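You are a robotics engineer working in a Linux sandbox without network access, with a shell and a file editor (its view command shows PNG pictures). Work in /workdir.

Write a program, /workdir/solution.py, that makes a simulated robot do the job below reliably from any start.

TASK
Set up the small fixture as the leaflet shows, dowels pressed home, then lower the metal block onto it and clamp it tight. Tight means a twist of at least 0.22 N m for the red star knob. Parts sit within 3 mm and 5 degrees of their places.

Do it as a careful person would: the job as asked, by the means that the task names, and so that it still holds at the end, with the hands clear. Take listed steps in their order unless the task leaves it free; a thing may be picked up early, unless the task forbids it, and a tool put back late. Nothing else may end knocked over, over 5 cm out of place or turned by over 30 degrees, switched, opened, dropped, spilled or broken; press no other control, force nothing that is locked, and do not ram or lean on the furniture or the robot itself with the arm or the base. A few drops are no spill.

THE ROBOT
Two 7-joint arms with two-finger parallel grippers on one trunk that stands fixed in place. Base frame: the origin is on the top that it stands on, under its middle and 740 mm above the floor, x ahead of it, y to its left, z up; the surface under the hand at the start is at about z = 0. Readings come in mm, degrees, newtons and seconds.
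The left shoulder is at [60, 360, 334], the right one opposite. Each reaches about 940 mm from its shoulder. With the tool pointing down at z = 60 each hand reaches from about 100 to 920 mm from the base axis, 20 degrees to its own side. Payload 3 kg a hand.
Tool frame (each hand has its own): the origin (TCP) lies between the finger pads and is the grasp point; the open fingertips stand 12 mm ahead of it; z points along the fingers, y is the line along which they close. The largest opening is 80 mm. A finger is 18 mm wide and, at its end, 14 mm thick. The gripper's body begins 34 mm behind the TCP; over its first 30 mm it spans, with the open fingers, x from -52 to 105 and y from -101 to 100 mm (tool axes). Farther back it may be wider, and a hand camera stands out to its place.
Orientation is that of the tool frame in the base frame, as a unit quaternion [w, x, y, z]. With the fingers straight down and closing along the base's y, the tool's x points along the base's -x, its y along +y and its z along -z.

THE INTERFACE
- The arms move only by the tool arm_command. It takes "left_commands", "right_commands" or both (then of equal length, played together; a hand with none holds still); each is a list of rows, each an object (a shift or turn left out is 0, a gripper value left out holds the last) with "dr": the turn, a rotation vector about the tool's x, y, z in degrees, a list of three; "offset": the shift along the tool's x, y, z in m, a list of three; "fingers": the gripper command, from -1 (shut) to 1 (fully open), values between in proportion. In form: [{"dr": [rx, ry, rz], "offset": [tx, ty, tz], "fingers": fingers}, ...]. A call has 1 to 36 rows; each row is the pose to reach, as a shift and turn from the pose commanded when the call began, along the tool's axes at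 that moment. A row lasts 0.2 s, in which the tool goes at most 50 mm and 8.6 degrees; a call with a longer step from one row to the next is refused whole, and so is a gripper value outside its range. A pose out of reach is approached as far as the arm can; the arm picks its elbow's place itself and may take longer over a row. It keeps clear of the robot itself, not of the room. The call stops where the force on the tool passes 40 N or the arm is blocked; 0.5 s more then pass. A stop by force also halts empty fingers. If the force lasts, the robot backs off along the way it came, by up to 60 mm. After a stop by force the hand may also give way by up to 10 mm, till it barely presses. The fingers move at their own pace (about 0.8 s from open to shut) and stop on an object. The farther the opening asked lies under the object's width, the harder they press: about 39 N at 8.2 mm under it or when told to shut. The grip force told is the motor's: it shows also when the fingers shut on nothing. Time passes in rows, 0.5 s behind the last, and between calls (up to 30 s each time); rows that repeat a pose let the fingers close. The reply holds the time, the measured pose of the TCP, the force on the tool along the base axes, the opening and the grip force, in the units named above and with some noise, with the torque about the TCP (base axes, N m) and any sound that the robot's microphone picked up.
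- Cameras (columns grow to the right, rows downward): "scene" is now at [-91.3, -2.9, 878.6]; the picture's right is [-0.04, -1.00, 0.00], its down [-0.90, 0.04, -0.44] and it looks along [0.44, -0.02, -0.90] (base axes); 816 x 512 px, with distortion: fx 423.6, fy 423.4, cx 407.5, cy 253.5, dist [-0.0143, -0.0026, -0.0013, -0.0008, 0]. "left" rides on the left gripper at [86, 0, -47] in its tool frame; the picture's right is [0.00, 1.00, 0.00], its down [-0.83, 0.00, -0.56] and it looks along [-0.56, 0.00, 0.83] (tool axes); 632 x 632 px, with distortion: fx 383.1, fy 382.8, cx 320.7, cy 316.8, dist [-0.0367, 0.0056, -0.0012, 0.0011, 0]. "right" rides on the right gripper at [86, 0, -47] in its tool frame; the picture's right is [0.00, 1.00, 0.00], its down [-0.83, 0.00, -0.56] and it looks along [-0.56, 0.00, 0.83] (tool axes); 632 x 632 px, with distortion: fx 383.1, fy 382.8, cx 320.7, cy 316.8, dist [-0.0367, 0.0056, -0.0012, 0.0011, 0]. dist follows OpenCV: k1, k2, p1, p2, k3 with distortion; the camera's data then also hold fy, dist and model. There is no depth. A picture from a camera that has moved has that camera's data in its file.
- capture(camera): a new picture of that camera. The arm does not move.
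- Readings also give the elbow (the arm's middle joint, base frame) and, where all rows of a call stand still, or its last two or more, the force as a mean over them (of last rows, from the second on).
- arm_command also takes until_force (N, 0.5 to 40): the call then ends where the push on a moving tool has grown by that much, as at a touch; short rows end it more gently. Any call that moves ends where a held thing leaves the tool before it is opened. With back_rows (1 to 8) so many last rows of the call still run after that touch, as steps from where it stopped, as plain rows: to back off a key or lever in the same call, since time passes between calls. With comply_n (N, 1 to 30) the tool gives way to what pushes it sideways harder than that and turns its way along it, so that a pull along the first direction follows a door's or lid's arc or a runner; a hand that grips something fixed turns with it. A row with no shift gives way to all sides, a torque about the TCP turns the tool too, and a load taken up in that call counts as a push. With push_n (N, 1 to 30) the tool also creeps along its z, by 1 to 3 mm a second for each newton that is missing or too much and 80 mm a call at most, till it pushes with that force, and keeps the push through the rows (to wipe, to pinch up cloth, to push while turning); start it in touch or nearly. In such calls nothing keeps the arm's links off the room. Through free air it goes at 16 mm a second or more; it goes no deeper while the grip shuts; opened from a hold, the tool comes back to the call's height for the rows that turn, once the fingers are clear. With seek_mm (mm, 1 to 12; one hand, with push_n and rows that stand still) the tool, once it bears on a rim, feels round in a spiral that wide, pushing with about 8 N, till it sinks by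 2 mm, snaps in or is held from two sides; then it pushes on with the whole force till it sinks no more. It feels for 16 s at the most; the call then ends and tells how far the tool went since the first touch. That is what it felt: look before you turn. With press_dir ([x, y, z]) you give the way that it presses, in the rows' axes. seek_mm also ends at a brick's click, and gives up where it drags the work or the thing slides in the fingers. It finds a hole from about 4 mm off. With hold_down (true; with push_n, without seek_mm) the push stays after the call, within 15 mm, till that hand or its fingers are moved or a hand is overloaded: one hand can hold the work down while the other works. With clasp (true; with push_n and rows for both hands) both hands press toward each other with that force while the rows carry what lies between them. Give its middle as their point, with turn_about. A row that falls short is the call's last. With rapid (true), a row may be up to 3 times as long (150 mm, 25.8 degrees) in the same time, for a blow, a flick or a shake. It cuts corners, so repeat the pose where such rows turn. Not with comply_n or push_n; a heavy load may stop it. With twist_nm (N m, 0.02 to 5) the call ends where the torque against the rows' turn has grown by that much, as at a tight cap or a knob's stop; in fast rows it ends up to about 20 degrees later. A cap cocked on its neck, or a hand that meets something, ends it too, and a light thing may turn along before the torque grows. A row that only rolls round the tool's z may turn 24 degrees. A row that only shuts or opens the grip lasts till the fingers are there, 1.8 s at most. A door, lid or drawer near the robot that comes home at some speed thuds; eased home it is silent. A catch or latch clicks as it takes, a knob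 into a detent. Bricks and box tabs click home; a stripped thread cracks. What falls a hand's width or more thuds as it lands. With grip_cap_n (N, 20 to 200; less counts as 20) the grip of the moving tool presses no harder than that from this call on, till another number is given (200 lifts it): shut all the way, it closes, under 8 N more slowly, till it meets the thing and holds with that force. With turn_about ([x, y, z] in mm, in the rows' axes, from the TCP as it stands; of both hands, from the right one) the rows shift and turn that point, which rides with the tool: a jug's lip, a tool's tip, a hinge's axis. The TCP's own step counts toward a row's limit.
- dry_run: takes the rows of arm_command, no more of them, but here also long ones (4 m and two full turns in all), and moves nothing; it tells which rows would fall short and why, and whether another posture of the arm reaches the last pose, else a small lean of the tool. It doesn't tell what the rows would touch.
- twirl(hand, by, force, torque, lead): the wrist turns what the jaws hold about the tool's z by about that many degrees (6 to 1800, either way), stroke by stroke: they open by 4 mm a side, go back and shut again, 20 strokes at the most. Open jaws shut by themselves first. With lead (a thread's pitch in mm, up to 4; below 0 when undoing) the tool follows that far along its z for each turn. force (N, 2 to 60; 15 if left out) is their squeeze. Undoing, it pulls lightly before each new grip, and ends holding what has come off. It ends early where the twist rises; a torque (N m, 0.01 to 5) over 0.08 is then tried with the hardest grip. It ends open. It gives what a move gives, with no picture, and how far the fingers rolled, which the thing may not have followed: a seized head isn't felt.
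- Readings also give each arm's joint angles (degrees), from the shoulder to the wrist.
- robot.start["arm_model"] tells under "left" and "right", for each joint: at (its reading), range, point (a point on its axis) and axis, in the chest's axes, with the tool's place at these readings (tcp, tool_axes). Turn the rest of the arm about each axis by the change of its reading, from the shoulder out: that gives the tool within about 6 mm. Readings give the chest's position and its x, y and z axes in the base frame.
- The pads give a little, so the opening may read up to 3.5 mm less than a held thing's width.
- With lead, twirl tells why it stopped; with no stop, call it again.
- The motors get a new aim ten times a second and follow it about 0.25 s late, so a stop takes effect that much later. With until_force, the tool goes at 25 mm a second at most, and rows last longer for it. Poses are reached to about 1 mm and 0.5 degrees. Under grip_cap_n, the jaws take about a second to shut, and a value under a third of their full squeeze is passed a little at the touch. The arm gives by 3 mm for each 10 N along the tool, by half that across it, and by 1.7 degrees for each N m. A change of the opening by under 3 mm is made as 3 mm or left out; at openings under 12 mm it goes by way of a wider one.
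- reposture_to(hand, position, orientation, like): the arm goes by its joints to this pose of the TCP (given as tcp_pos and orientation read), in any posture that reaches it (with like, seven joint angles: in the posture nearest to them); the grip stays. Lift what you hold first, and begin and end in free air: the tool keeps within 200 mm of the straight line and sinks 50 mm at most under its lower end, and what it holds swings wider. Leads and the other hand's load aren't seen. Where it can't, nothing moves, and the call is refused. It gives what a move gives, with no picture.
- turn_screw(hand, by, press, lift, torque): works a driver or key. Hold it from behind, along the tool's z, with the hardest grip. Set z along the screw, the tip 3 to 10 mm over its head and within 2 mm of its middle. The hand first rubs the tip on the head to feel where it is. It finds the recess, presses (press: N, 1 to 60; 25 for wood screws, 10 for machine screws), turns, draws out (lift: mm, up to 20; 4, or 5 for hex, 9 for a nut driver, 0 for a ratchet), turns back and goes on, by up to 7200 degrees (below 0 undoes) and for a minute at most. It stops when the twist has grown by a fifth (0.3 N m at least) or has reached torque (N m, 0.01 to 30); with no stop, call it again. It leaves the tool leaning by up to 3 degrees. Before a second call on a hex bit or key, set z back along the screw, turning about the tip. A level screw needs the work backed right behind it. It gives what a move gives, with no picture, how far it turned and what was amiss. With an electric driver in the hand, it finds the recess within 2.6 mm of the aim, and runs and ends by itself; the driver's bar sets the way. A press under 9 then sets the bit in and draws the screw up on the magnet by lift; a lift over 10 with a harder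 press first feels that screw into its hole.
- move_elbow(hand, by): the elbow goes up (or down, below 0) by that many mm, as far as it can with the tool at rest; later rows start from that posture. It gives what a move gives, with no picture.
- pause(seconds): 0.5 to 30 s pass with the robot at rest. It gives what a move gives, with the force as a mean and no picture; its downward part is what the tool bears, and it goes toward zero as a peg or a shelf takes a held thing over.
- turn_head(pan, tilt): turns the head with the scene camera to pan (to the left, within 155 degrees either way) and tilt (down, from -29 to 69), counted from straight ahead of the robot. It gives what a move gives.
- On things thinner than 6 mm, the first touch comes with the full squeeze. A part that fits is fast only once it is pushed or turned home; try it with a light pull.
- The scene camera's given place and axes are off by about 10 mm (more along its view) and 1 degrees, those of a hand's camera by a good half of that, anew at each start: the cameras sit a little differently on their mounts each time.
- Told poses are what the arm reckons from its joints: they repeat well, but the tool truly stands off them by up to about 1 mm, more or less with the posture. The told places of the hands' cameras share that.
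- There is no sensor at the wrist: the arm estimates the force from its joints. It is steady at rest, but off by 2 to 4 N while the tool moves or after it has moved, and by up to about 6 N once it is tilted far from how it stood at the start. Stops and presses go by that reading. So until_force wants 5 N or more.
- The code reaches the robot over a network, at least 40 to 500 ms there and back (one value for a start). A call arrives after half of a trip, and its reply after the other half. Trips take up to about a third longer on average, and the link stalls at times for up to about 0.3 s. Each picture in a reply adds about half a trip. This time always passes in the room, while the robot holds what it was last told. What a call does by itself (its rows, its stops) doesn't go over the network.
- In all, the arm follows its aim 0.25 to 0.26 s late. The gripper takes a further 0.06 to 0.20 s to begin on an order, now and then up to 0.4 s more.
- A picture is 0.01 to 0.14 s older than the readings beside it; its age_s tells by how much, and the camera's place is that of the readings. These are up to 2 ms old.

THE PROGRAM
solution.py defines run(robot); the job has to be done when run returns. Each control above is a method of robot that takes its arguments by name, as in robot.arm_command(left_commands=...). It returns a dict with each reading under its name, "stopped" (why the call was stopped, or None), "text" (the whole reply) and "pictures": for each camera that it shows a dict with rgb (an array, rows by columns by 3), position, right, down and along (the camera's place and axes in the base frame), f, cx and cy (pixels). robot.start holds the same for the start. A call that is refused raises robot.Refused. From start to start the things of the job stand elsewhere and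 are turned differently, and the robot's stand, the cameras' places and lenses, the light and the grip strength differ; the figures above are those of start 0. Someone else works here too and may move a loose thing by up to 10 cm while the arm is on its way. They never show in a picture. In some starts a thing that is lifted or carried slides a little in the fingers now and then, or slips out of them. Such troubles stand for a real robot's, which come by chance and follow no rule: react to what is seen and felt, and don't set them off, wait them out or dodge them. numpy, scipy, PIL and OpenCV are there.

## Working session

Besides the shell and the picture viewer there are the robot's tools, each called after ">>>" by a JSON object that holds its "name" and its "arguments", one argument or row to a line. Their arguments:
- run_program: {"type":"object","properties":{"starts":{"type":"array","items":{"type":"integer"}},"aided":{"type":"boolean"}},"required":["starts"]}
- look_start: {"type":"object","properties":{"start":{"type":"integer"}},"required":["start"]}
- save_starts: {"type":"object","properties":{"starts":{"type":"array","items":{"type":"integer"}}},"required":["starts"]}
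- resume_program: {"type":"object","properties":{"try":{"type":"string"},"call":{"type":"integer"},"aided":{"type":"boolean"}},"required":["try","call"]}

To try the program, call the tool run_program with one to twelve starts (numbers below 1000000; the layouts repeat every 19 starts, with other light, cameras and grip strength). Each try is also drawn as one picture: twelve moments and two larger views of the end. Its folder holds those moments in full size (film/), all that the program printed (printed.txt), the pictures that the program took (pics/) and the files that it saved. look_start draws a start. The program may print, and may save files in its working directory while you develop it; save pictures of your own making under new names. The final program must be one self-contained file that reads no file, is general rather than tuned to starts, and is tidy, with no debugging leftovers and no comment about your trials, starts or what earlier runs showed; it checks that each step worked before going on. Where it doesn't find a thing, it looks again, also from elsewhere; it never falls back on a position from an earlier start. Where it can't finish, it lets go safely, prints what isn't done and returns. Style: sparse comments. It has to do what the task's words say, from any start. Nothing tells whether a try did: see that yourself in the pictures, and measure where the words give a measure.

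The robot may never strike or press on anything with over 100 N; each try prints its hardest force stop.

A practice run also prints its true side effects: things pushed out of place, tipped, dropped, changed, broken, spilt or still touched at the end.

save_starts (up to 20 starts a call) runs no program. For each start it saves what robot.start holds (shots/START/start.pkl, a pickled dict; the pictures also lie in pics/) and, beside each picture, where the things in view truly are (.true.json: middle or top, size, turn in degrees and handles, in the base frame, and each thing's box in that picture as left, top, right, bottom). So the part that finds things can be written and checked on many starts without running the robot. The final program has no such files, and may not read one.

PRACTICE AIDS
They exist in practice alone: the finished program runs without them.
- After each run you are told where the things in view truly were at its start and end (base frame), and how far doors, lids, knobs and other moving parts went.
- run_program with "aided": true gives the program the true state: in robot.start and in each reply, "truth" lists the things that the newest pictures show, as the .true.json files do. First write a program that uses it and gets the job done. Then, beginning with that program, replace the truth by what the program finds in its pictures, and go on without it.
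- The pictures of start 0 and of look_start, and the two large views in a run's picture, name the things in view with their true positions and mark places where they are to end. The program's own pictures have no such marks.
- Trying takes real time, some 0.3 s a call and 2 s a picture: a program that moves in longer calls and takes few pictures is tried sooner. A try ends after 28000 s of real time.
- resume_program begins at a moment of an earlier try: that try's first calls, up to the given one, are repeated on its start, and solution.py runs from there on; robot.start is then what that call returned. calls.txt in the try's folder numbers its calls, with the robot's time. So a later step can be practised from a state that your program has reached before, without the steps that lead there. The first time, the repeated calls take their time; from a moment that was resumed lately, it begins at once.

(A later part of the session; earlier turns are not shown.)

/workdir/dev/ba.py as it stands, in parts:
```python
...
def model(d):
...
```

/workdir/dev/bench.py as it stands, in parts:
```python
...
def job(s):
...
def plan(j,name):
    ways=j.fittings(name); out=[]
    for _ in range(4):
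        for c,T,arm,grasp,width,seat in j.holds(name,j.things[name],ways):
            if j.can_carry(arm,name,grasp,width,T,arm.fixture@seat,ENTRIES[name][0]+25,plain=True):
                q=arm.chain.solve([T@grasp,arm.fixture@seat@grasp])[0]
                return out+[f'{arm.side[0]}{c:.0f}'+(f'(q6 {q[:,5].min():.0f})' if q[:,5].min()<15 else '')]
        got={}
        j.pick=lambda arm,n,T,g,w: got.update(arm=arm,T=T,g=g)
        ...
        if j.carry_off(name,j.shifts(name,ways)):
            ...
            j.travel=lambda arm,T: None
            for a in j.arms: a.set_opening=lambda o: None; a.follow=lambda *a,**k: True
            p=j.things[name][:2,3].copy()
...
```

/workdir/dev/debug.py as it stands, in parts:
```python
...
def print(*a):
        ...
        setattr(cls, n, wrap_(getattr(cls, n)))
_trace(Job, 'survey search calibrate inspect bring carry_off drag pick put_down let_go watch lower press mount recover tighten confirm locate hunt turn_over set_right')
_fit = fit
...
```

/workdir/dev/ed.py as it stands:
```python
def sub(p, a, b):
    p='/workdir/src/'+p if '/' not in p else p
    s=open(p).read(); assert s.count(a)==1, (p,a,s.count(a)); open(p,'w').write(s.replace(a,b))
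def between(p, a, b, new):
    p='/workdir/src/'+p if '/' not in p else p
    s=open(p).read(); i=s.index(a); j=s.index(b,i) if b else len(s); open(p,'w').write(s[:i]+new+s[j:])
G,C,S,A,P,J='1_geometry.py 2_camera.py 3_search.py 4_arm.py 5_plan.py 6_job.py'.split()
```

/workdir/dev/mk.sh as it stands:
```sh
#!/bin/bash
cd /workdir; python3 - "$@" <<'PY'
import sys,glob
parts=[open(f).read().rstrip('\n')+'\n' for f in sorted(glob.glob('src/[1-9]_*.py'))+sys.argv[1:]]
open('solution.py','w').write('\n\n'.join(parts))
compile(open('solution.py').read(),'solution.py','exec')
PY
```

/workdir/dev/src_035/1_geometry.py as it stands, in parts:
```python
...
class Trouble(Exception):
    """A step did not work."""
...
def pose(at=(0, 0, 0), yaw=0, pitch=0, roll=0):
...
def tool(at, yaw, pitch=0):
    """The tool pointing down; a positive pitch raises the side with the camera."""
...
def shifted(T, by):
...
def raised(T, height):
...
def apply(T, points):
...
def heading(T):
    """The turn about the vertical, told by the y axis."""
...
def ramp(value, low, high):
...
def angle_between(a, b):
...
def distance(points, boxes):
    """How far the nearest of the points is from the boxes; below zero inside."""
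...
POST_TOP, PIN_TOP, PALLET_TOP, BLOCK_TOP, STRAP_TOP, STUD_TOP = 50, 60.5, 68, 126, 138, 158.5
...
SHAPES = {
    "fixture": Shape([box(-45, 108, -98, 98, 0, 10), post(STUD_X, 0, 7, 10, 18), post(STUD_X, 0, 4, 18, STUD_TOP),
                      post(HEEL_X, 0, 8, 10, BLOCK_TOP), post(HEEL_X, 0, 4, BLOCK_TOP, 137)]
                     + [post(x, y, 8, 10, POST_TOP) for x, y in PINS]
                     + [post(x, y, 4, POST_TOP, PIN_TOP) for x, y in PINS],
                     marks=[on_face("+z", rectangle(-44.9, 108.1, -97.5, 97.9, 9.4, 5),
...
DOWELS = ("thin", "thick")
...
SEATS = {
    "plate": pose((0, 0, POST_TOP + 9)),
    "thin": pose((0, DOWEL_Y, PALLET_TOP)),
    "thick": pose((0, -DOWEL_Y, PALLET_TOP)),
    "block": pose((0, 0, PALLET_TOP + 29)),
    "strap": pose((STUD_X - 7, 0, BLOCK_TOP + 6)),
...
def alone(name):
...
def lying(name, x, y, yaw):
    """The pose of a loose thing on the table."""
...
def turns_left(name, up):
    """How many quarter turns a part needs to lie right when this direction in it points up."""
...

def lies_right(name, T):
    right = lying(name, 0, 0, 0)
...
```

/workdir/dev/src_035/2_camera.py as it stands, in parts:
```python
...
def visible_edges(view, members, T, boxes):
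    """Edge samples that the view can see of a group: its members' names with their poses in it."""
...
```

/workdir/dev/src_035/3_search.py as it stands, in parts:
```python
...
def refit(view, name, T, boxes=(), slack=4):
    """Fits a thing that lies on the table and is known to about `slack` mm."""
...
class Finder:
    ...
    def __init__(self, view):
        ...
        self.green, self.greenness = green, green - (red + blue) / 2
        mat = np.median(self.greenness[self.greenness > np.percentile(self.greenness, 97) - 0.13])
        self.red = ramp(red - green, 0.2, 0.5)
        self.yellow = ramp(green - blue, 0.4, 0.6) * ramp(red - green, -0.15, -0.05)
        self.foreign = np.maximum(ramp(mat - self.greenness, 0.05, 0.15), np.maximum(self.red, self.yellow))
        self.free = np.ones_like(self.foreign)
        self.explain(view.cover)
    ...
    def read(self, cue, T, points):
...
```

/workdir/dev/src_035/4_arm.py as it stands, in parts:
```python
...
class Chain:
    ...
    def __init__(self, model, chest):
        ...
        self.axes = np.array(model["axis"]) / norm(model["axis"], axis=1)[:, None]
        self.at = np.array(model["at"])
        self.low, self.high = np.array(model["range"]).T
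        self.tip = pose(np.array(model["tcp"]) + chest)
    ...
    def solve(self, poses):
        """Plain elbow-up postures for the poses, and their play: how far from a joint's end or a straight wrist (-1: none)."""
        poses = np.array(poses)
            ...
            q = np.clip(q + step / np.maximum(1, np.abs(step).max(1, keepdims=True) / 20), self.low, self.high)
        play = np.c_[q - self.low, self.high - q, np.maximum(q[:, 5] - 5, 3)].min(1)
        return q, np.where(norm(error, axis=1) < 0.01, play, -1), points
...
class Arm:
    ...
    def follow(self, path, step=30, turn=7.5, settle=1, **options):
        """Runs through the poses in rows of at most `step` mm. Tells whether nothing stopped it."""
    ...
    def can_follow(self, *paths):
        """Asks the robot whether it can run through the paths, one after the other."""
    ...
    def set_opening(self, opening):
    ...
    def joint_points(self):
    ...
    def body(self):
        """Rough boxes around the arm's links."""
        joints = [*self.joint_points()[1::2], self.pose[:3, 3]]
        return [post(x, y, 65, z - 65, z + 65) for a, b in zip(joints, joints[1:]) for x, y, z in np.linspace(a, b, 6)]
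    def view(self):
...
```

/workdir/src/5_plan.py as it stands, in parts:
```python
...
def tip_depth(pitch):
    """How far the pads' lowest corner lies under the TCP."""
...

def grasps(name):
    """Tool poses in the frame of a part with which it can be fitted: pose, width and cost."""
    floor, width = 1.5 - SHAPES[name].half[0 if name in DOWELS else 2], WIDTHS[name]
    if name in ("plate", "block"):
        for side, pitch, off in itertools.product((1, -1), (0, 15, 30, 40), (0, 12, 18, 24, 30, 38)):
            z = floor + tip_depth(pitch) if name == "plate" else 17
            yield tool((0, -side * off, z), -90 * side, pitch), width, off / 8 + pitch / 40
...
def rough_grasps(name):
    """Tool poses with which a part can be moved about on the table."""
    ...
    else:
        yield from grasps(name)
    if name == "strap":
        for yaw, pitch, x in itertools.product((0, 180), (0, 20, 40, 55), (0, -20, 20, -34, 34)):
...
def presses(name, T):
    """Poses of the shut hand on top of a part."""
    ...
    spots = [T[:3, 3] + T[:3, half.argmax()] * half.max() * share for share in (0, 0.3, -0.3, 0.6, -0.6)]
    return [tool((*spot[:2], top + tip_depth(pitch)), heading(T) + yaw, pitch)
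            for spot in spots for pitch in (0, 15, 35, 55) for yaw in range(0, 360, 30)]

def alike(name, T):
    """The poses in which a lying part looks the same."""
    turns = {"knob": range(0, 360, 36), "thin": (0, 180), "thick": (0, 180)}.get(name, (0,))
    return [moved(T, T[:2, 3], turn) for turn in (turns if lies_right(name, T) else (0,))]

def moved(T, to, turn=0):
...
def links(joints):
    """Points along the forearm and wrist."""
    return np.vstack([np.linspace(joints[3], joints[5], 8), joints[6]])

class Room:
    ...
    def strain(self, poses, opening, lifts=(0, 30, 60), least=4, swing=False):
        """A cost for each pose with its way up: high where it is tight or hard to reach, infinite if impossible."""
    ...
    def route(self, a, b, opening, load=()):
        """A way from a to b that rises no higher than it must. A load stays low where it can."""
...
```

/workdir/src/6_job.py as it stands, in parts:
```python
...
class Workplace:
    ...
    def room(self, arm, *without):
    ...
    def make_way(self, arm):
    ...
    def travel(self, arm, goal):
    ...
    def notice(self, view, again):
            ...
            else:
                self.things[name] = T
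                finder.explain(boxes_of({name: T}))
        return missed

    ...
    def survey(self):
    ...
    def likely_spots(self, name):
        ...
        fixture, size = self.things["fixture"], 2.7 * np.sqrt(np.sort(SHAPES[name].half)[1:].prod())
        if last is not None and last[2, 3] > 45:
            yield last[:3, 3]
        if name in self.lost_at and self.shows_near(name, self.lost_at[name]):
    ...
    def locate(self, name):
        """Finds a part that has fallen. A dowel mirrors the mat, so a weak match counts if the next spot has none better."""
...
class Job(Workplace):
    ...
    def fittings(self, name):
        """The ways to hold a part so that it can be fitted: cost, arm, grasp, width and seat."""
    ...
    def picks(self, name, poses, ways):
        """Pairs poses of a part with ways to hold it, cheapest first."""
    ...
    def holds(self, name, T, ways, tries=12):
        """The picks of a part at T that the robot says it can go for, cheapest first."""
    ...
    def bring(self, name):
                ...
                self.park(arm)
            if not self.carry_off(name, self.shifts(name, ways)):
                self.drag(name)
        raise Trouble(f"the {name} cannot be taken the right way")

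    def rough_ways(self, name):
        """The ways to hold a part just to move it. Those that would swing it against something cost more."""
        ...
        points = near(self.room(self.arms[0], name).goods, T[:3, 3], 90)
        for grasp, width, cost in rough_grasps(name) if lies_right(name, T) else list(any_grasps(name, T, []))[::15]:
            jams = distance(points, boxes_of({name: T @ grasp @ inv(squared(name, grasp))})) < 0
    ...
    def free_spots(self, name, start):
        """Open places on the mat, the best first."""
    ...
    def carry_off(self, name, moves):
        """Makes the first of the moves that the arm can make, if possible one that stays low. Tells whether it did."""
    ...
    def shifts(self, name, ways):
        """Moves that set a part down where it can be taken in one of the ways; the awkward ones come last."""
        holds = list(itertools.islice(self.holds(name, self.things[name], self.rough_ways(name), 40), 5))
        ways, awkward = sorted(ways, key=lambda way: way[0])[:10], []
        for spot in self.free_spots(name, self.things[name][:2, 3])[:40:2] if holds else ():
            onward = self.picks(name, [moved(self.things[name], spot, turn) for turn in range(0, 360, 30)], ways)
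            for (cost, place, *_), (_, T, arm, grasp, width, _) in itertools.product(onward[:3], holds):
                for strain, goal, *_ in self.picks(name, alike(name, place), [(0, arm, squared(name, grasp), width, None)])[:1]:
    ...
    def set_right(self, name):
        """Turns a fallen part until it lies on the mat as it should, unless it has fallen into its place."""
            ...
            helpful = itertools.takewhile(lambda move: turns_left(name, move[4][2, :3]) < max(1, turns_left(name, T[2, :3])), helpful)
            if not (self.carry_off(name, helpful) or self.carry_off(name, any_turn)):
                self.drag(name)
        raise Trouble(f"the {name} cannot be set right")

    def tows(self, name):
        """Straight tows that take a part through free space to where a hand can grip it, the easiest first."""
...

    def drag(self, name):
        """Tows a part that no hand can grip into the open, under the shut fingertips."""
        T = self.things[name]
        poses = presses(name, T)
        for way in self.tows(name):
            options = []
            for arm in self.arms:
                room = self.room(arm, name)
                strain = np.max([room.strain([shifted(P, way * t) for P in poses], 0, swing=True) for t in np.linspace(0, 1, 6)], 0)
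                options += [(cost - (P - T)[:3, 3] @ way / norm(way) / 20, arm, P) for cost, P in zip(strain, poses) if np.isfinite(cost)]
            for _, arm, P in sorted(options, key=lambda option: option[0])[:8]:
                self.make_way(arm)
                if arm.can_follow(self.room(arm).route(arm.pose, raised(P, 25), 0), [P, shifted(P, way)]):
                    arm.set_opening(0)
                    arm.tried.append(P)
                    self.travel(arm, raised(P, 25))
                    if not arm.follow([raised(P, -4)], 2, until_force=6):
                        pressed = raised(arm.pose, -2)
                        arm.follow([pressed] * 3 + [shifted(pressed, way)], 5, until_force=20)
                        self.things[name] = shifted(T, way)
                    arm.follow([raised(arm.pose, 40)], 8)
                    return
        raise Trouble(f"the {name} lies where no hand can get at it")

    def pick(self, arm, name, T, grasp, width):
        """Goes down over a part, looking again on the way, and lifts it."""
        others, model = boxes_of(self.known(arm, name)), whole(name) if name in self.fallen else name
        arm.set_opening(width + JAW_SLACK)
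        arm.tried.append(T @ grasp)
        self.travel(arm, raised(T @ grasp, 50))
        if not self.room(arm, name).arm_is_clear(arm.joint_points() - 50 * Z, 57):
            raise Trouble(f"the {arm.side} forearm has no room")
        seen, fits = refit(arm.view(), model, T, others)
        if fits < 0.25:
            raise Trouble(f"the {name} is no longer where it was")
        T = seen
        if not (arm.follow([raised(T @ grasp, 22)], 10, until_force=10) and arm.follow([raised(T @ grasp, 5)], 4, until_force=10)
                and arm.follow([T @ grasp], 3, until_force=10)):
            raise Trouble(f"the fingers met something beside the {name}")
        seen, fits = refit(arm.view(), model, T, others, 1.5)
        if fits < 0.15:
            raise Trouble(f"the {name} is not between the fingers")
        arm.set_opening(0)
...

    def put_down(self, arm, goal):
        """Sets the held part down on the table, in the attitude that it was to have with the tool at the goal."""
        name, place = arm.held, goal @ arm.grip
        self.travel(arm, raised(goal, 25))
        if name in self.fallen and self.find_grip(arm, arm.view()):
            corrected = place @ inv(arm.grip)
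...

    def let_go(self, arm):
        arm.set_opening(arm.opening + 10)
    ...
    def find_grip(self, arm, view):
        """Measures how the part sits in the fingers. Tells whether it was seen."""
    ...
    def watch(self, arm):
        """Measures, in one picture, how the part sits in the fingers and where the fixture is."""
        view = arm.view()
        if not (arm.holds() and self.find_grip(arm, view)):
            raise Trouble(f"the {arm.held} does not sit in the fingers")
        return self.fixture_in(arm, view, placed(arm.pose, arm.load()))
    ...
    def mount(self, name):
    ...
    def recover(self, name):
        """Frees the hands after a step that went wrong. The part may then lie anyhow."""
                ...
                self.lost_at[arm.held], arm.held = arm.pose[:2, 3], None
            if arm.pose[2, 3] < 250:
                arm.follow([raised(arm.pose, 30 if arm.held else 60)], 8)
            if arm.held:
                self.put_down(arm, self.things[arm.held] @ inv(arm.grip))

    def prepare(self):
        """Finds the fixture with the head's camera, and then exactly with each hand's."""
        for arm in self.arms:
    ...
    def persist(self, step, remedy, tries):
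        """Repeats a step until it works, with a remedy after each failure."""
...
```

View /workdir/dev/a.png

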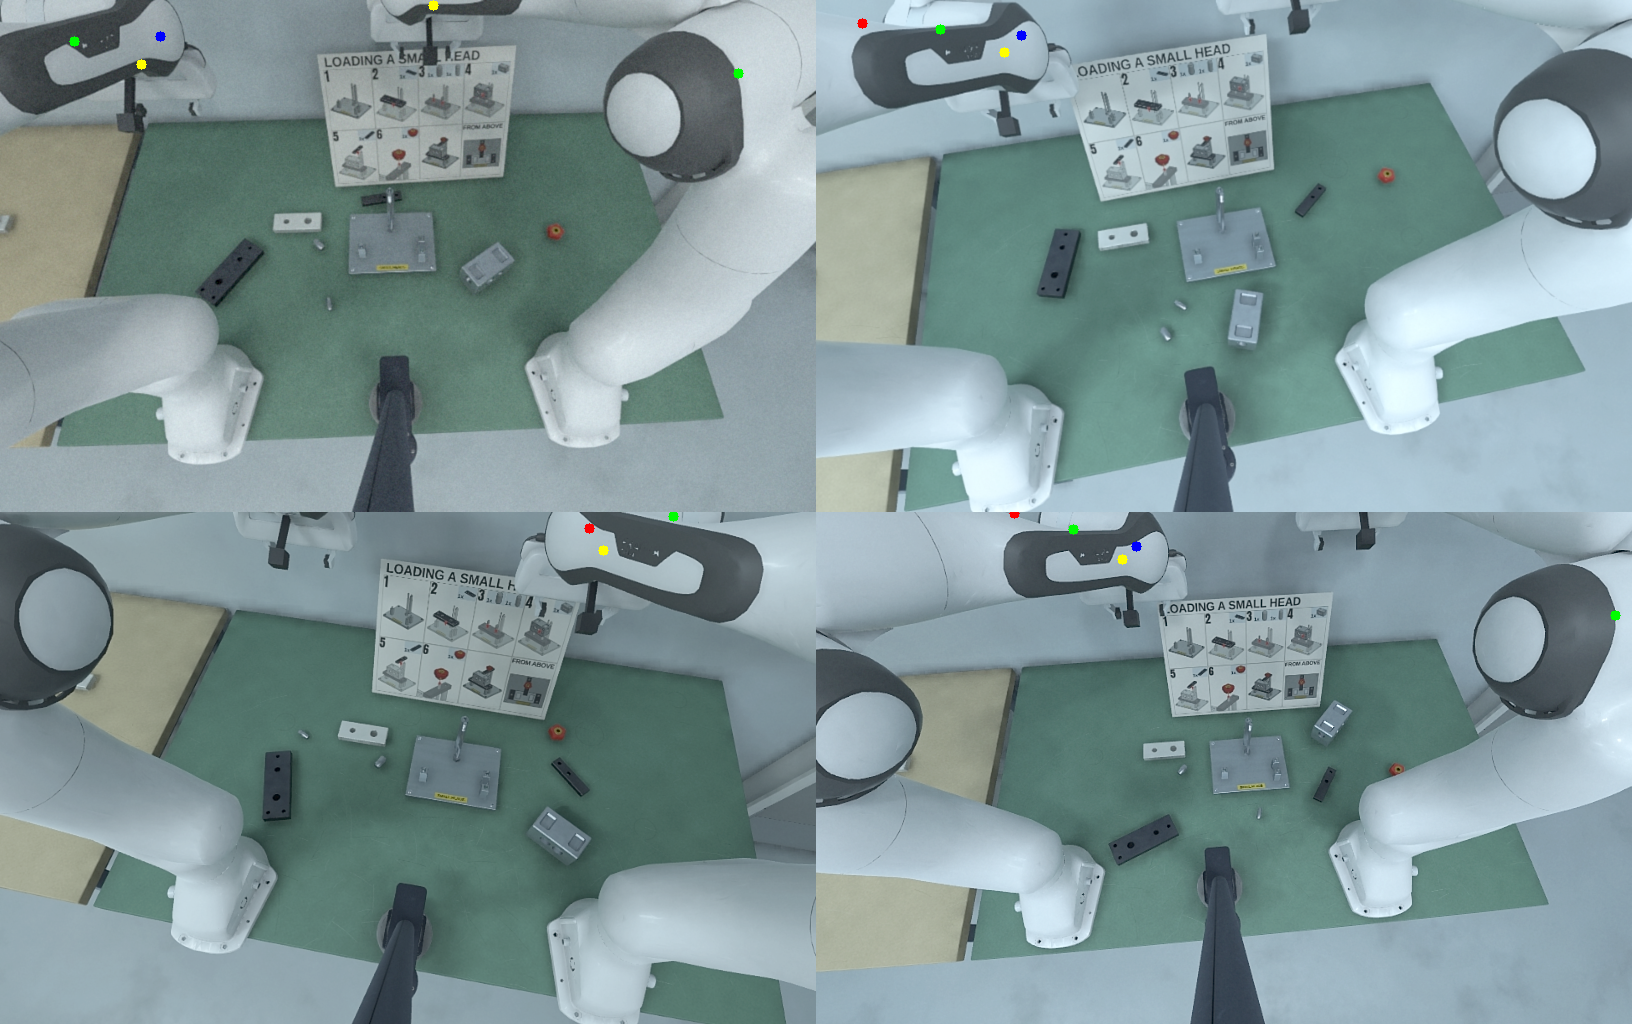

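```bash
cd /workdir; python3 dev/bench.py src > dev/b_old.txt & 
cd /workdir; cp -r src dev/src_038; sleep 3; PYTHONPATH=dev python3 - <<'E'
from ed import *
# colours
sub(S,'''        mat = np.median(self.greenness[self.greenness > np.percentile(self.greenness, 97) - 0.13])
        self.red = ramp(red - green, 0.2, 0.5)
        self.yellow = ramp(green - blue, 0.4, 0.6) * ramp(red - green, -0.15, -0.05)
        self.foreign = np.maximum(ramp(mat - self.greenness, 0.05, 0.15), np.maximum(self.red, self.yellow))
''','''        # Colours are measured against the mat's, which takes out the camera's cast.
        mat = self.greenness > np.percentile(self.greenness, 97) - 0.13
        redder, less_blue, greener = (cue - np.median(cue[mat]) for cue in (red - green, green - blue, self.greenness))
        self.red = ramp(redder, 0.57, 0.87)
        self.yellow = ramp(less_blue, 0.3, 0.5) * ramp(redder, 0.2, 0.3)
        self.foreign = np.maximum(ramp(-greener, 0.05, 0.15), np.maximum(self.red, self.yellow))
''')
# forearm, stretched arm
sub(A,'''        self.at = np.array(model["at"])
''','''        # The forearm bulges along the sixth axis, so that joint's point is put there.
        self.points[5] += 55 * self.axes[5]
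        self.at = np.array(model["at"])
''')
sub(A,'''q[:, 5] - 5, 3)].min(1)''','''q[:, 5] - 5, 3), q[:, 3] - 38].min(1)''')
sub(A,'''how far from a joint's end or a straight wrist (-1: none)''','''how far from a joint's end or a straight joint''')
sub(A,'''self.joint_points()[1::2]''','''self.joint_points()[[1, 3, 4]]''')
sub(P,'''    return np.vstack([np.linspace(joints[3], joints[5], 8), joints[6]])''','''    return np.vstack([np.linspace(joints[3], joints[4], 8), np.linspace(joints[3], joints[5], 8)[5:], joints[6]])''')
# block grasps
sub(P,'''def grasps(name):
    """Tool poses in the frame of a part with which it can be fitted: pose, width and cost."""''','''def grasps(name, rough=False):
    """Tool poses in the frame of a part with which it can be fitted: pose, width and cost."""''')
sub(P,'''        for side, pitch, off in itertools.product((1, -1), (0, 15, 30, 40), (0, 12, 18, 24, 30, 38)):
''','''        # Held near its end, the heavy block may swing down.
        offsets = (0, 12, 18, 24, 30, 38) if name == "plate" or rough else (0, 12, 18, 24, 30)
        for side, pitch, off in itertools.product((1, -1), (0, 15, 30, 40), offsets):
''')
sub(P,'''        yield from grasps(name)
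''','''        yield from grasps(name, True)
''')
# level parts
between(G,'def lies_right(name, T):','XXXX','') if 0 else None
s=open(G).read(); i=s.index('def lies_right(name, T):')
s=s[:i]+'''def lies_level(name, T):
    """Whether a part has its right attitude, on the table or on something else."""
    tilt = angle_between(T[:3, 2] * np.sign(T[2, 2] + 1e-9), Z)
    return turns_left(name, T[2, :3]) == 0 and abs(tilt - 90 * (name in DOWELS)) < 8


def on_table(name, T):
    return raised(T, lying(name, 0, 0, 0)[2, 3] - T[2, 3])


def lies_right(name, T):
    return lies_level(name, T) and abs(on_table(name, T)[2, 3] - T[2, 3]) < 3
'''
open(G,'w').write(s)
sub(P,'''(turns if lies_right(name, T) else (0,))''','''(turns if lies_level(name, T) else (0,))''')
sub(J,'''rough_grasps(name) if lies_right(name, T) else''','''rough_grasps(name) if lies_level(name, T) else''')
sub(J,'''        holds = list(itertools.islice(self.holds(name, self.things[name], self.rough_ways(name), 40), 5))
        ways, awkward = sorted(ways, key=lambda way: way[0])[:10], []
        for spot in self.free_spots(name, self.things[name][:2, 3])[:40:2] if holds else ():
            onward = self.picks(name, [moved(self.things[name], spot, turn) for turn in range(0, 360, 30)], ways)
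''','''        holds = list(itertools.islice(self.holds(name, self.things[name], self.rough_ways(name), 40), 5))
        start, ways, awkward = on_table(name, self.things[name]), sorted(ways, key=lambda way: way[0])[:10], []
        for spot in self.free_spots(name, start[:2, 3])[:40:2] if holds else ():
            onward = self.picks(name, [moved(start, spot, turn) for turn in range(0, 360, 30)], ways)
''')
sub(J,'''            if not (self.carry_off(name, helpful) or self.carry_off(name, any_turn)):
                self.drag(name)
''','''            shifts = self.shifts(name, self.fittings(name)) if lies_level(name, T) else ()
            if not any(self.carry_off(name, moves) for moves in (helpful, shifts, any_turn)):
                self.drag(name)
''')
# looks during a pick
sub(J,'''        T = seen
        if not (arm.follow''','''        if fits > 0.45:
            T = seen
        if not (arm.follow''')
sub(J,'''        seen, fits = refit(arm.view(), model, T, others, 1.5)
        if fits < 0.15:
''','''        view = arm.view()
        if len(visible_edges(view, alone(model), T, others)) > 20 and refit(view, model, T, others, 1.5)[1] < 0.15:
''')
# putting back
sub(J,'''    def put_down(self, arm, goal):''','''    def put_down(self, arm, goal, over=25):''')
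sub(J,'''        self.travel(arm, raised(goal, 25))
        if name in self.fallen''','''        self.travel(arm, raised(goal, over))
        if name in self.fallen''')
sub(J,'''    def let_go(self, arm):''','''    def put_back(self, arm):
        """Returns the held part to where it lay. One that is not seen in the fingers may hang down, and is carried high."""
        over = 25 if self.find_grip(arm, arm.view()) else STUD_TOP + 2 * SHAPES[arm.held].half.max()
        goal = self.things[arm.held] @ inv(arm.grip)
        arm.follow([raised(arm.pose, max(30, goal[2, 3] + over - arm.pose[2, 3]))], 8)
        self.put_down(arm, goal, over)

    def let_go(self, arm):''')
sub(J,'''            if arm.pose[2, 3] < 250:
                arm.follow([raised(arm.pose, 30 if arm.held else 60)], 8)
            if arm.held:
                self.put_down(arm, self.things[arm.held] @ inv(arm.grip))
''','''            if arm.held:
                self.put_back(arm)
            elif arm.pose[2, 3] < 250:
                arm.follow([raised(arm.pose, 60)], 8)
''')
sub(J,'''                    self.put_down(arm, self.things[arm.held] @ inv(arm.grip))
''','''                    self.put_back(arm)
''')
# where to look first
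sub(J,'''        if last is not None and last[2, 3] > 45:
''','''        if last is not None and (last[2, 3] > 45 or name not in self.lost_at):
''')
sub(J,'''                    self.things[name] = T
                    self.overview =''','''                    self.things[name] = T
                    self.lost_at.pop(name, None)
                    self.overview =''')
E
sed -i 's/put_down let_go/put_down put_back let_go/' dev/debug.py; dev/mk.sh dev/debug.py; python3 dev/bench.py src > dev/b_new.txt; wait; paste -d'\n' dev/b_old.txt dev/b_new.txt
```

```text
Still running in the background as job /tmp/bash_jobs.1000/e76a37b98039 (pid 11281).Traceback (most recent call last):
  File "<stdin>", line 38, in <module>
FileNotFoundError: [Errno 2] No such file or directory: '1_geometry.py'
```

```bash
cd /workdir; cat dev/ed.py; cat dev/b_old.txt; echo; cat dev/b_new.txt; ps aux | grep bench | head; diff -r dev/src_038 src
```

```text
def sub(p, a, b):
    p='/workdir/src/'+p if '/' not in p else p
    s=open(p).read(); assert s.count(a)==1, (p,a,s.count(a)); open(p,'w').write(s.replace(a,b))
def between(p, a, b, new):
    p='/workdir/src/'+p if '/' not in p else p
    s=open(p).read(); i=s.index(a); j=s.index(b,i) if b else len(s); open(p,'w').write(s[:i]+new+s[j:])
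G,C,S,A,P,J='1_geometry.py 2_camera.py 3_search.py 4_arm.py 5_plan.py 6_job.py'.split()
0 plate:r15 thin:l7 thick:l7 block:r11 strap:DRAG0>DRAG0>DRAG0>DRAG0>GIVEUP knob:r14(q6 -5) 276s
1 plate:r13 thin:r7 thick:shiftr77>r5 block:r8 strap:r6 knob:r7 33s
2 plate:l11 thin:l6 thick:r5 block:r7 strap:l17 knob:l5 12s
3 plate:r8 thin:shiftl81>r4 thick:shiftr94>l7 block:r8 strap:l19 20s
4 plate:l12 thin:shiftr232>l6 thick:r10 block:l14 strap:r9 knob:shiftl176>l5 92s
5 plate:r9 thin:r5 thick:l6 block:r9 strap:r6 knob:r7(q6 10) 15s
6 plate:r17 thin:r8 thick:DRAG0>DRAG0>DRAG0>DRAG0>GIVEUP block:l13 strap:r7 knob:l5 414s
7 plate:r15 thin:l7 thick:r6 block:l11(q6 14) strap:r6 knob:l7 10s
8 plate:r17 thin:l5 thick:l7 block:l19(q6 10) strap:r5 knob:r8(q6 12) 9s
9 plate:r12 thin:shiftl270>l5 thick:l6 block:r11 strap:r5 knob:l9 41s
10 plate:r15 thin:l7 thick:shiftl18>l6 block:r12 strap:l6 knob:l6 38s

0 plate:r15 thin:l7 thick:l7 block:r11 strap:DRAG0>DRAG0>DRAG0>DRAG0>GIVEUP knob:r14(q6 -5) 268s
1 plate:r13 thin:r7 thick:shiftr77>r5 block:r8 strap:r6 knob:r7 32s
2 plate:l11 thin:l6 thick:r5 block:r7 strap:l17 knob:l5 12s
3 plate:r8 thin:shiftl81>r4 thick:shiftr94>l7 block:r8 strap:l19 20s
4 plate:l12 thin:shiftr232>r7 thick:r10 block:l14 strap:r9 knob:shiftl176>l5 88s
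5 plate:r9 thin:r5 thick:l7 block:r9 strap:r6 knob:r7(q6 10) 15s
6 plate:r17 thin:r8 thick:DRAG0>DRAG0>DRAG0>DRAG0>GIVEUP block:l13 strap:r7 knob:l5 418s
7 plate:r15 thin:l7 thick:r6 block:l11(q6 14) strap:r6 knob:l7 10s
8 plate:r17 thin:l5 thick:l7 block:l19(q6 10) strap:r5 knob:r8(q6 12) 10s
9 plate:r12 thin:shiftl270>l5 thick:l6 block:r11 strap:r5 knob:l9 39s
10 plate:r15 thin:l7 thick:shiftl18>l6 block:r12 strap:l6 knob:r9(q6 10) 35s
11 plate:l11 thin:shiftl331>l4 thick:shiftl231>l5 block:shiftr434>l7 strap:r9(q6 12) knob:r4 62s
agent    11428  0.0  0.0   4320  2660 ?        S    14:52   0:00 grep bench
diff -r dev/src_038/3_search.py src/3_search.py
39,42c39,44
<         mat = np.median(self.greenness[self.greenness > np.percentile(self.greenness, 97) - 0.13])
<         self.red = ramp(red - green, 0.2, 0.5)
<         self.yellow = ramp(green - blue, 0.4, 0.6) * ramp(red - green, -0.15, -0.05)
<         self.foreign = np.maximum(ramp(mat - self.greenness, 0.05, 0.15), np.maximum(self.red, self.yellow))
---
>         # Colours are measured against the mat's, which takes out the camera's cast.
>         mat = self.greenness > np.percentile(self.greenness, 97) - 0.13
>         redder, less_blue, greener = (cue - np.median(cue[mat]) for cue in (red - green, green - blue, self.greenness))
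>         self.red = ramp(redder, 0.57, 0.87)
>         self.yellow = ramp(less_blue, 0.3, 0.5) * ramp(redder, 0.2, 0.3)
>         self.foreign = np.maximum(ramp(-greener, 0.05, 0.15), np.maximum(self.red, self.yellow))
diff -r dev/src_038/4_arm.py src/4_arm.py
14a15,16
>         # The forearm bulges along the sixth axis, so that joint's point is put there.
>         self.points[5] += 55 * self.axes[5]
43c45
<         """Plain elbow-up postures for the poses, and their play: how far from a joint's end or a straight wrist (-1: none)."""
---
>         """Plain elbow-up postures for the poses, and their play: how far from a joint's end or a straight joint."""
60c62
<         play = np.c_[q - self.low, self.high - q, np.maximum(q[:, 5] - 5, 3)].min(1)
---
>         play = np.c_[q - self.low, self.high - q, np.maximum(q[:, 5] - 5, 3), q[:, 3] - 38].min(1)
166c168
<         joints = [*self.joint_points()[1::2], self.pose[:3, 3]]
---
>         joints = [*self.joint_points()[[1, 3, 4]], self.pose[:3, 3]]
diff -r dev/src_038/5_plan.py src/5_plan.py
19c19
< def grasps(name):
---
> def grasps(name, rough=False):
23c23,25
<         for side, pitch, off in itertools.product((1, -1), (0, 15, 30, 40), (0, 12, 18, 24, 30, 38)):
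---
>         # Held near its end, the heavy block may swing down.
>         offsets = (0, 12, 18, 24, 30, 38) if name == "plate" or rough else (0, 12, 18, 24, 30)
>         for side, pitch, off in itertools.product((1, -1), (0, 15, 30, 40), offsets):
49c51
<         yield from grasps(name)
---
>         yield from grasps(name, True)
153c155
<     return np.vstack([np.linspace(joints[3], joints[5], 8), joints[6]])
---
>     return np.vstack([np.linspace(joints[3], joints[4], 8), np.linspace(joints[3], joints[5], 8)[5:], joints[6]])
```

```bash
cd /workdir; kill -- -$(cat /tmp/bash_jobs.1000/e76a37b98039/pid); PYTHONPATH=dev python3 - <<'E'
from ed import *
between(G,'def lies_right(name, T):',None,'''def lies_level(name, T):
    """Whether a part has its right attitude, on the table or on something else."""
    tilt = angle_between(T[:3, 2] * np.sign(T[2, 2] + 1e-9), Z)
    return turns_left(name, T[2, :3]) == 0 and abs(tilt - 90 * (name in DOWELS)) < 8


def on_table(name, T):
    return raised(T, lying(name, 0, 0, 0)[2, 3] - T[2, 3])


def lies_right(name, T):
    return lies_level(name, T) and abs(on_table(name, T)[2, 3] - T[2, 3]) < 3
''')
sub(P,'''(turns if lies_right(name, T) else (0,))''','''(turns if lies_level(name, T) else (0,))''')
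sub(J,'''rough_grasps(name) if lies_right(name, T) else''','''rough_grasps(name) if lies_level(name, T) else''')
sub(J,'''        ways, awkward = sorted(ways, key=lambda way: way[0])[:10], []
        for spot in self.free_spots(name, self.things[name][:2, 3])[:40:2] if holds else ():
            onward = self.picks(name, [moved(self.things[name], spot, turn) for turn in range(0, 360, 30)], ways)
''','''        start, ways, awkward = on_table(name, self.things[name]), sorted(ways, key=lambda way: way[0])[:10], []
        for spot in self.free_spots(name, start[:2, 3])[:40:2] if holds else ():
            onward = self.picks(name, [moved(start, spot, turn) for turn in range(0, 360, 30)], ways)
''')
sub(J,'''            if not (self.carry_off(name, helpful) or self.carry_off(name, any_turn)):
                self.drag(name)
''','''            shifts = self.shifts(name, self.fittings(name)) if lies_level(name, T) else ()
            if not any(self.carry_off(name, moves) for moves in (helpful, shifts, any_turn)):
                self.drag(name)
''')
sub(J,'''        T = seen
        if not (arm.follow''','''        if fits > 0.45:
            T = seen
        if not (arm.follow''')
sub(J,'''        seen, fits = refit(arm.view(), model, T, others, 1.5)
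        if fits < 0.15:
''','''        view = arm.view()
        if len(visible_edges(view, alone(model), T, others)) > 20 and refit(view, model, T, others, 1.5)[1] < 0.15:
''')
sub(J,'''    def put_down(self, arm, goal):''','''    def put_down(self, arm, goal, over=25):''')
sub(J,'''        self.travel(arm, raised(goal, 25))
        if name in self.fallen''','''        self.travel(arm, raised(goal, over))
        if name in self.fallen''')
sub(J,'''    def let_go(self, arm):''','''    def put_back(self, arm):
        """Returns the held part to where it lay. One that is not seen in the fingers may hang down, and is carried high."""
        over = 25 if self.find_grip(arm, arm.view()) else STUD_TOP + 2 * SHAPES[arm.held].half.max()
        goal = self.things[arm.held] @ inv(arm.grip)
        arm.follow([raised(arm.pose, max(30, goal[2, 3] + over - arm.pose[2, 3]))], 8)
        self.put_down(arm, goal, over)

    def let_go(self, arm):''')
sub(J,'''            if arm.pose[2, 3] < 250:
                arm.follow([raised(arm.pose, 30 if arm.held else 60)], 8)
            if arm.held:
                self.put_down(arm, self.things[arm.held] @ inv(arm.grip))
''','''            if arm.held:
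                self.put_back(arm)
            elif arm.pose[2, 3] < 250:
                arm.follow([raised(arm.pose, 60)], 8)
''')
sub(J,'''                    self.put_down(arm, self.things[arm.held] @ inv(arm.grip))
''','''                    self.put_back(arm)
''')
sub(J,'''        if last is not None and last[2, 3] > 45:
''','''        if last is not None and (last[2, 3] > 45 or name not in self.lost_at):
''')
sub(J,'''                    self.things[name] = T
                    self.overview =''','''                    self.things[name] = T
                    self.lost_at.pop(name, None)
                    self.overview =''')
s=open('dev/bench.py').read().replace("a.follow=lambda *a,**k: True","a.follow=lambda *a,**k: 'until_force' not in k"); open('dev/bench.py','w').write(s)
E
grep -c put_back dev/debug.py; dev/mk.sh dev/debug.py
cat > dev/t49.py <<'E'
# coverage of grasps / drags for a dowel lying on the fixture's base
import sys; sys.argv=['x','src']+sys.argv[1:]
src=open('dev/bench.py').read().split("if __name__")[0]; exec(src)
np.set_printoptions(precision=0)
s,name=int(sys.argv[2]),'thick'
j=job(s)
for n in ('plate','thin'):
    j.things.pop(n,None); j.members[n]=SEATS[n]
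F=j.things['fixture']; rng=np.random.default_rng(1); res=[]
cases=[(14,79,-43)]
while len(cases)<int(sys.argv[3]):
    c=rng.uniform((-40,-92,0),(102,92,180)); T=raised(lying(name,*c),10)
    if distance(apply(T,SHAPES[name].hull),SHAPES['fixture'].boxes[1:])>0: cases.append(c)
for c in cases:
    t0=time.time(); T=j.things[name]=F@raised(lying(name,*c),10.1)
    n=len(j.picks(name,alike(name,T),j.rough_ways(name)))
    pr=presses(name,T); m=0
    if not n: m=sum(np.isfinite(j.room(a,name).strain(pr,0,swing=True)).sum() for a in j.arms)
    print(np.array(c),'grasps',n,'presses',m,'%.0fs'%(time.time()-t0),flush=True); res.append(0 if n else 1 if m else 2)
print(np.bincount(res))
E
timeout 500 python3 dev/t49.py 7 50
```

```text
1
[ 14  79 -43] grasps 0 presses 0 2s
[33. 83. 26.] grasps 4 presses 0 1s
[ 95. -35.  76.] grasps 0 presses 0 1s
[ 78. -17.  99.] grasps 0 presses 0 1s
[-36.  47.  97.] grasps 0 presses 0 1s
[ 24. -67.  73.] grasps 0 presses 0 2s
[-11. -44. 135.] grasps 0 presses 0 2s
[ -0.  -3. 177.] grasps 0 presses 0 1s
[97. 41. 97.] grasps 0 presses 0 1s
[ 70.  21. 165.] grasps 0 presses 0 1s
[-34.   5.  83.] grasps 0 presses 0 1s
[-31.  26. 153.] grasps 0 presses 0 1s
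[ 44. -44. 151.] grasps 0 presses 0 1s
[ 32.   2. 136.] grasps 0 presses 0 0s
[-19.  59. 123.] grasps 0 presses 0 1s
[ 72. -57. 144.] grasps 4 presses 0 0s
[82. 69. 85.] grasps 4 presses 0 1s
[ -1. -91. 116.] grasps 0 presses 9 3s
[62. 62. 51.] grasps 0 presses 24 2s
[ -9.  26. 145.] grasps 0 presses 0 0s
[ 97. -64.  87.] grasps 4 presses 0 1s
[-37.  32. 165.] grasps 0 presses 0 1s
[ 77.  71. 119.] grasps 14 presses 0 1s
[ 78. -80. 149.] grasps 12 presses 0 1s
[-17. -23.  57.] grasps 0 presses 0 2s
[ 58. -59.  71.] grasps 0 presses 16 2s
[-39. -44.  76.] grasps 0 presses 0 2s
[-25.  25.  68.] grasps 0 presses 0 1s
[63. 28. 78.] grasps 0 presses 0 1s
[ 83.  24. 146.] grasps 0 presses 0 1s
[ 9.  8. 35.] grasps 0 presses 0 0s
[101. -47.  46.] grasps 0 presses 0 1s
[ 59. -68.  68.] grasps 0 presses 30 3s
[20. 30. 82.] grasps 0 presses 0 0s
[ 43.  63. 131.] grasps 0 presses 0 2s
[12. -9. 66.] grasps 0 presses 0 1s
[-24. -55.  51.] grasps 0 presses 0 2s
[  5. -34. 104.] grasps 0 presses 0 1s
[ 98.  51. 142.] grasps 0 presses 0 1s
[ 68.  18. 165.] grasps 0 presses 0 1s
[32. 52. 53.] grasps 0 presses 0 1s
[ 80. -69. 132.] grasps 4 presses 0 1s
[-13. -20.  42.] grasps 0 presses 0 1s
[ 79. -20. 175.] grasps 0 presses 0 1s
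[49. 36. 94.] grasps 0 presses 0 1s
[  4. -19. 169.] grasps 0 presses 0 1s
[-11.  90. 136.] grasps 0 presses 0 3s
[11. 26. 69.] grasps 0 presses 0 0s
[14.  1.  3.] grasps 0 presses 0 0s
[30. 87. 51.] grasps 6 presses 0 1s
[ 8  4 38]
```

```bash
cd /workdir; sed -e "s/    j.things.pop(n,None); j.members\[n\]=SEATS\[n\]/    j.things.pop(n,None)/" dev/t49.py > dev/t50.py; timeout 500 python3 dev/t50.py 7 50 | awk '{printf "%s | ", $0} NR%3==0 {print ""}'
```

```text
[ 14  79 -43] grasps 8 presses 0 1s | [33. 83. 26.] grasps 8 presses 0 1s | [ 95. -35.  76.] grasps 0 presses 0 1s | 
[ 78. -17.  99.] grasps 0 presses 0 1s | [-36.  47.  97.] grasps 26 presses 0 1s | [ 24. -67.  73.] grasps 0 presses 0 2s | 
[-11. -44. 135.] grasps 0 presses 5 2s | [ -0.  -3. 177.] grasps 0 presses 40 2s | [97. 41. 97.] grasps 0 presses 2 1s | 
[ 70.  21. 165.] grasps 0 presses 0 1s | [-34.   5.  83.] grasps 0 presses 108 4s | [-31.  26. 153.] grasps 2 presses 0 1s | 
[ 44. -44. 151.] grasps 0 presses 4 1s | [ 32.   2. 136.] grasps 0 presses 0 1s | [-19.  59. 123.] grasps 10 presses 0 1s | 
[ 72. -57. 144.] grasps 6 presses 0 1s | [82. 69. 85.] grasps 9 presses 0 1s | [ -1. -91. 116.] grasps 2 presses 0 1s | 
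[62. 62. 51.] grasps 17 presses 0 1s | [ -9.  26. 145.] grasps 3 presses 0 1s | [ 97. -64.  87.] grasps 4 presses 0 1s | 
[-37.  32. 165.] grasps 4 presses 0 1s | [ 77.  71. 119.] grasps 23 presses 0 1s | [ 78. -80. 149.] grasps 14 presses 0 1s | 
[-17. -23.  57.] grasps 0 presses 65 3s | [ 58. -59.  71.] grasps 0 presses 20 2s | [-39. -44.  76.] grasps 8 presses 0 1s | 
[-25.  25.  68.] grasps 2 presses 0 1s | [63. 28. 78.] grasps 0 presses 2 1s | [ 83.  24. 146.] grasps 0 presses 0 1s | 
[ 9.  8. 35.] grasps 5 presses 0 0s | [101. -47.  46.] grasps 0 presses 3 1s | [ 59. -68.  68.] grasps 4 presses 0 1s | 
[20. 30. 82.] grasps 0 presses 9 1s | [ 43.  63. 131.] grasps 0 presses 49 2s | [12. -9. 66.] grasps 3 presses 0 0s | 
[-24. -55.  51.] grasps 0 presses 0 2s | [  5. -34. 104.] grasps 0 presses 13 1s | [ 98.  51. 142.] grasps 4 presses 0 1s | 
[ 68.  18. 165.] grasps 0 presses 0 1s | [32. 52. 53.] grasps 0 presses 26 2s | [ 80. -69. 132.] grasps 7 presses 0 1s | 
[-13. -20.  42.] grasps 0 presses 86 3s | [ 79. -20. 175.] grasps 0 presses 0 1s | [49. 36. 94.] grasps 0 presses 14 1s | 
[  4. -19. 169.] grasps 0 presses 45 2s | [-11.  90. 136.] grasps 13 presses 0 1s | [11. 26. 69.] grasps 0 presses 30 2s | 
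[14.  1.  3.] grasps 0 presses 14 1s | [30. 87. 51.] grasps 20 presses 0 1s | [23 18  9] | 
```

```bash
cd /workdir; PYTHONPATH=dev python3 - <<'E'
from ed import *
sub(P,'''    return [tool((*spot[:2], top + tip_depth(pitch)), heading(T) + yaw, pitch)
            for spot in spots for pitch in (0, 15, 35, 55) for yaw in range(0, 360, 30)]''','''    return [tool((*spot[:2], top + tip_depth(pitch)), heading(T) + yaw, pitch) @ pose(side * Y)
            for spot in spots for pitch in (0, 15, 35, 55) for yaw in range(0, 360, 30) for side in (0, 8, -8)]''')
between(J,'    def drag(self, name):','    def pick(self, arm','''    def drag(self, name):
        """Tows a part that no hand can grip toward the open, under the shut fingertips. Tells whether it could try."""
        T, poses = self.things[name], np.array(presses(name, self.things[name]))
        rooms = [self.room(arm, name) for arm in self.arms]
        fitting = [(room, poses[np.isfinite(room.strain(poses, 0, swing=True))]) for room in rooms]
        fitting = [(room, some) for room, some in fitting if len(some)]
        for way in self.tows(name) if fitting else ():
            options = []
            for room, some in fitting:
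                strain = np.max([room.strain([shifted(P, way * t) for P in some], 0, swing=True) for t in np.linspace(0, 1, 6)], 0)
                offsets = (some - T)[:, :3, 3]
                costs = strain - offsets @ way / norm(way) / 20 + np.abs((offsets * some[:, :3, 1]).sum(1)) / 8
                options += [(cost, room, P) for cost, P in zip(costs, some) if np.isfinite(cost)]
            for _, room, P in sorted(options, key=lambda option: option[0])[:8]:
                self.make_way(room.arm)
                if room.arm.can_follow(self.room(room.arm).route(room.arm.pose, raised(P, 25), 0), [P, shifted(P, way)]):
                    self.tow(room.arm, name, P, way)
                    return True
        return False

    def tow(self, arm, name, start, way):
        arm.set_opening(0)
        arm.tried.append(start)
        self.travel(arm, raised(start, 25))
        if not arm.follow([raised(start, -4)], 2, until_force=6):
            pressed = raised(arm.pose, -2)
            arm.follow([pressed] * 3 + [shifted(pressed, way)], 5, until_force=20)
            self.things[name] = shifted(self.things[name], way)
        arm.follow([raised(arm.pose, 40)], 8)

    def uncover(self, name):
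        """Takes the plate off again for as long as it takes to fetch a dowel from under it."""
        def take_off():
            if not self.carry_off("plate", self.shifts("plate", self.fittings("plate"))):
                raise Trouble("the plate cannot be taken off")

        self.things["plate"] = self.things["fixture"] @ self.members.pop("plate")
        aboard = {other: self.members.pop(other) for other in DOWELS if other in self.members}
        try:
            self.persist(take_off, lambda: self.recover("plate") or self.locate("plate"), 2)
            self.survey()
            self.persist(lambda: self.set_right(name), lambda: self.recover(name), 4)
        finally:
            self.persist(lambda: self.mount("plate"), lambda: self.recover("plate"), 10)
            self.members.update(aboard)

''')
sub(J,'''            if not self.carry_off(name, self.shifts(name, ways)):
                self.drag(name)
''','''            if not (self.carry_off(name, self.shifts(name, ways)) or self.drag(name)):
                break
''')
sub(J,'''            if not any(self.carry_off(name, moves) for moves in (helpful, shifts, any_turn)):
                self.drag(name)
        raise Trouble(f"the {name} cannot be set right")
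''','''            if not (any(self.carry_off(name, moves) for moves in (helpful, shifts, any_turn)) or self.drag(name)):
                break
        covered = name in DOWELS and "plate" in self.members and norm((T - self.things["fixture"])[:3, 3]) < 125 and T[2, 3] < POST_TOP
        if not covered:
            raise Trouble(f"the {name} cannot be set right")
        self.uncover(name)
''')
E
grep -n "fallen\|members" src/6_job.py | head -60
```

```text
19:        self.members = alone("fixture")
22:        self.fallen, self.lost_at = set(), {}
27:        poses = {**self.things, **{name: fixture @ seat for name, seat in self.members.items() if fixture is not None}}
98:            finder.explain(boxes_of({name: self.things["fixture"] @ seat for name, seat in self.members.items()}))
99:        loose = [name for name in FACES if name not in self.things or again and name not in self.members]
100:        loose = [name for name in loose if name == "fixture" or name not in self.members]
176:        for name, T in self.known(arm, *self.members, *without).items():
195:            finder.explain(boxes_of({member: arm.fixture @ seat for member, seat in self.members.items()}))
198:                finder.explain(boxes_of(self.known(arm, name, *self.members)))
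208:            if seen != name and seen not in self.members:
229:        things = {**self.things, **{member: self.things["fixture"] @ seat for member, seat in self.members.items()}}
234:        """Where a fallen part may be: where it shows on the mat, where the scene has changed, and on the fixture."""
257:        """Finds a part that has fallen. A dowel mirrors the mat, so a weak match counts if the next spot has none better."""
381:        """Moves that set a fallen part down on the open mat, as near to its right attitude as one grasp allows."""
409:        """Turns a fallen part until it lies on the mat as it should, unless it has fallen into its place."""
413:                self.members[name] = SEATS[name]
415:            if name in self.members or lies_right(name, T):
416:                return self.fallen.remove(name)
422:        covered = name in DOWELS and "plate" in self.members and norm((T - self.things["fixture"])[:3, 3]) < 125 and T[2, 3] < POST_TOP
477:        self.things["plate"] = self.things["fixture"] @ self.members.pop("plate")
478:        aboard = {other: self.members.pop(other) for other in DOWELS if other in self.members}
485:            self.members.update(aboard)
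489:        others, model = boxes_of(self.known(arm, name)), whole(name) if name in self.fallen else name
525:        if name in self.fallen and self.find_grip(arm, arm.view()):
551:        members, part, fits = alone(whole(name) if name in self.fallen else name), None, 0
555:                T, share = fit([view], members, start, spread, (), (9, 6, 3, 2, 1.5), arm.pose)
571:        boxes = boxes + boxes_of(self.known(arm, *self.members))
572:        fixture, fits = fit([view], self.members, arm.fixture, [2, 2, 1, 0.15, 0.15, 0.5], boxes)
636:            self.things[name] = arm.fixture @ self.members.pop(name)
678:        if name in self.fallen:
680:        if name not in self.members:
685:            self.members[name] = SEATS[name]
694:        if name not in self.members:
695:            self.fallen.add(name)
```

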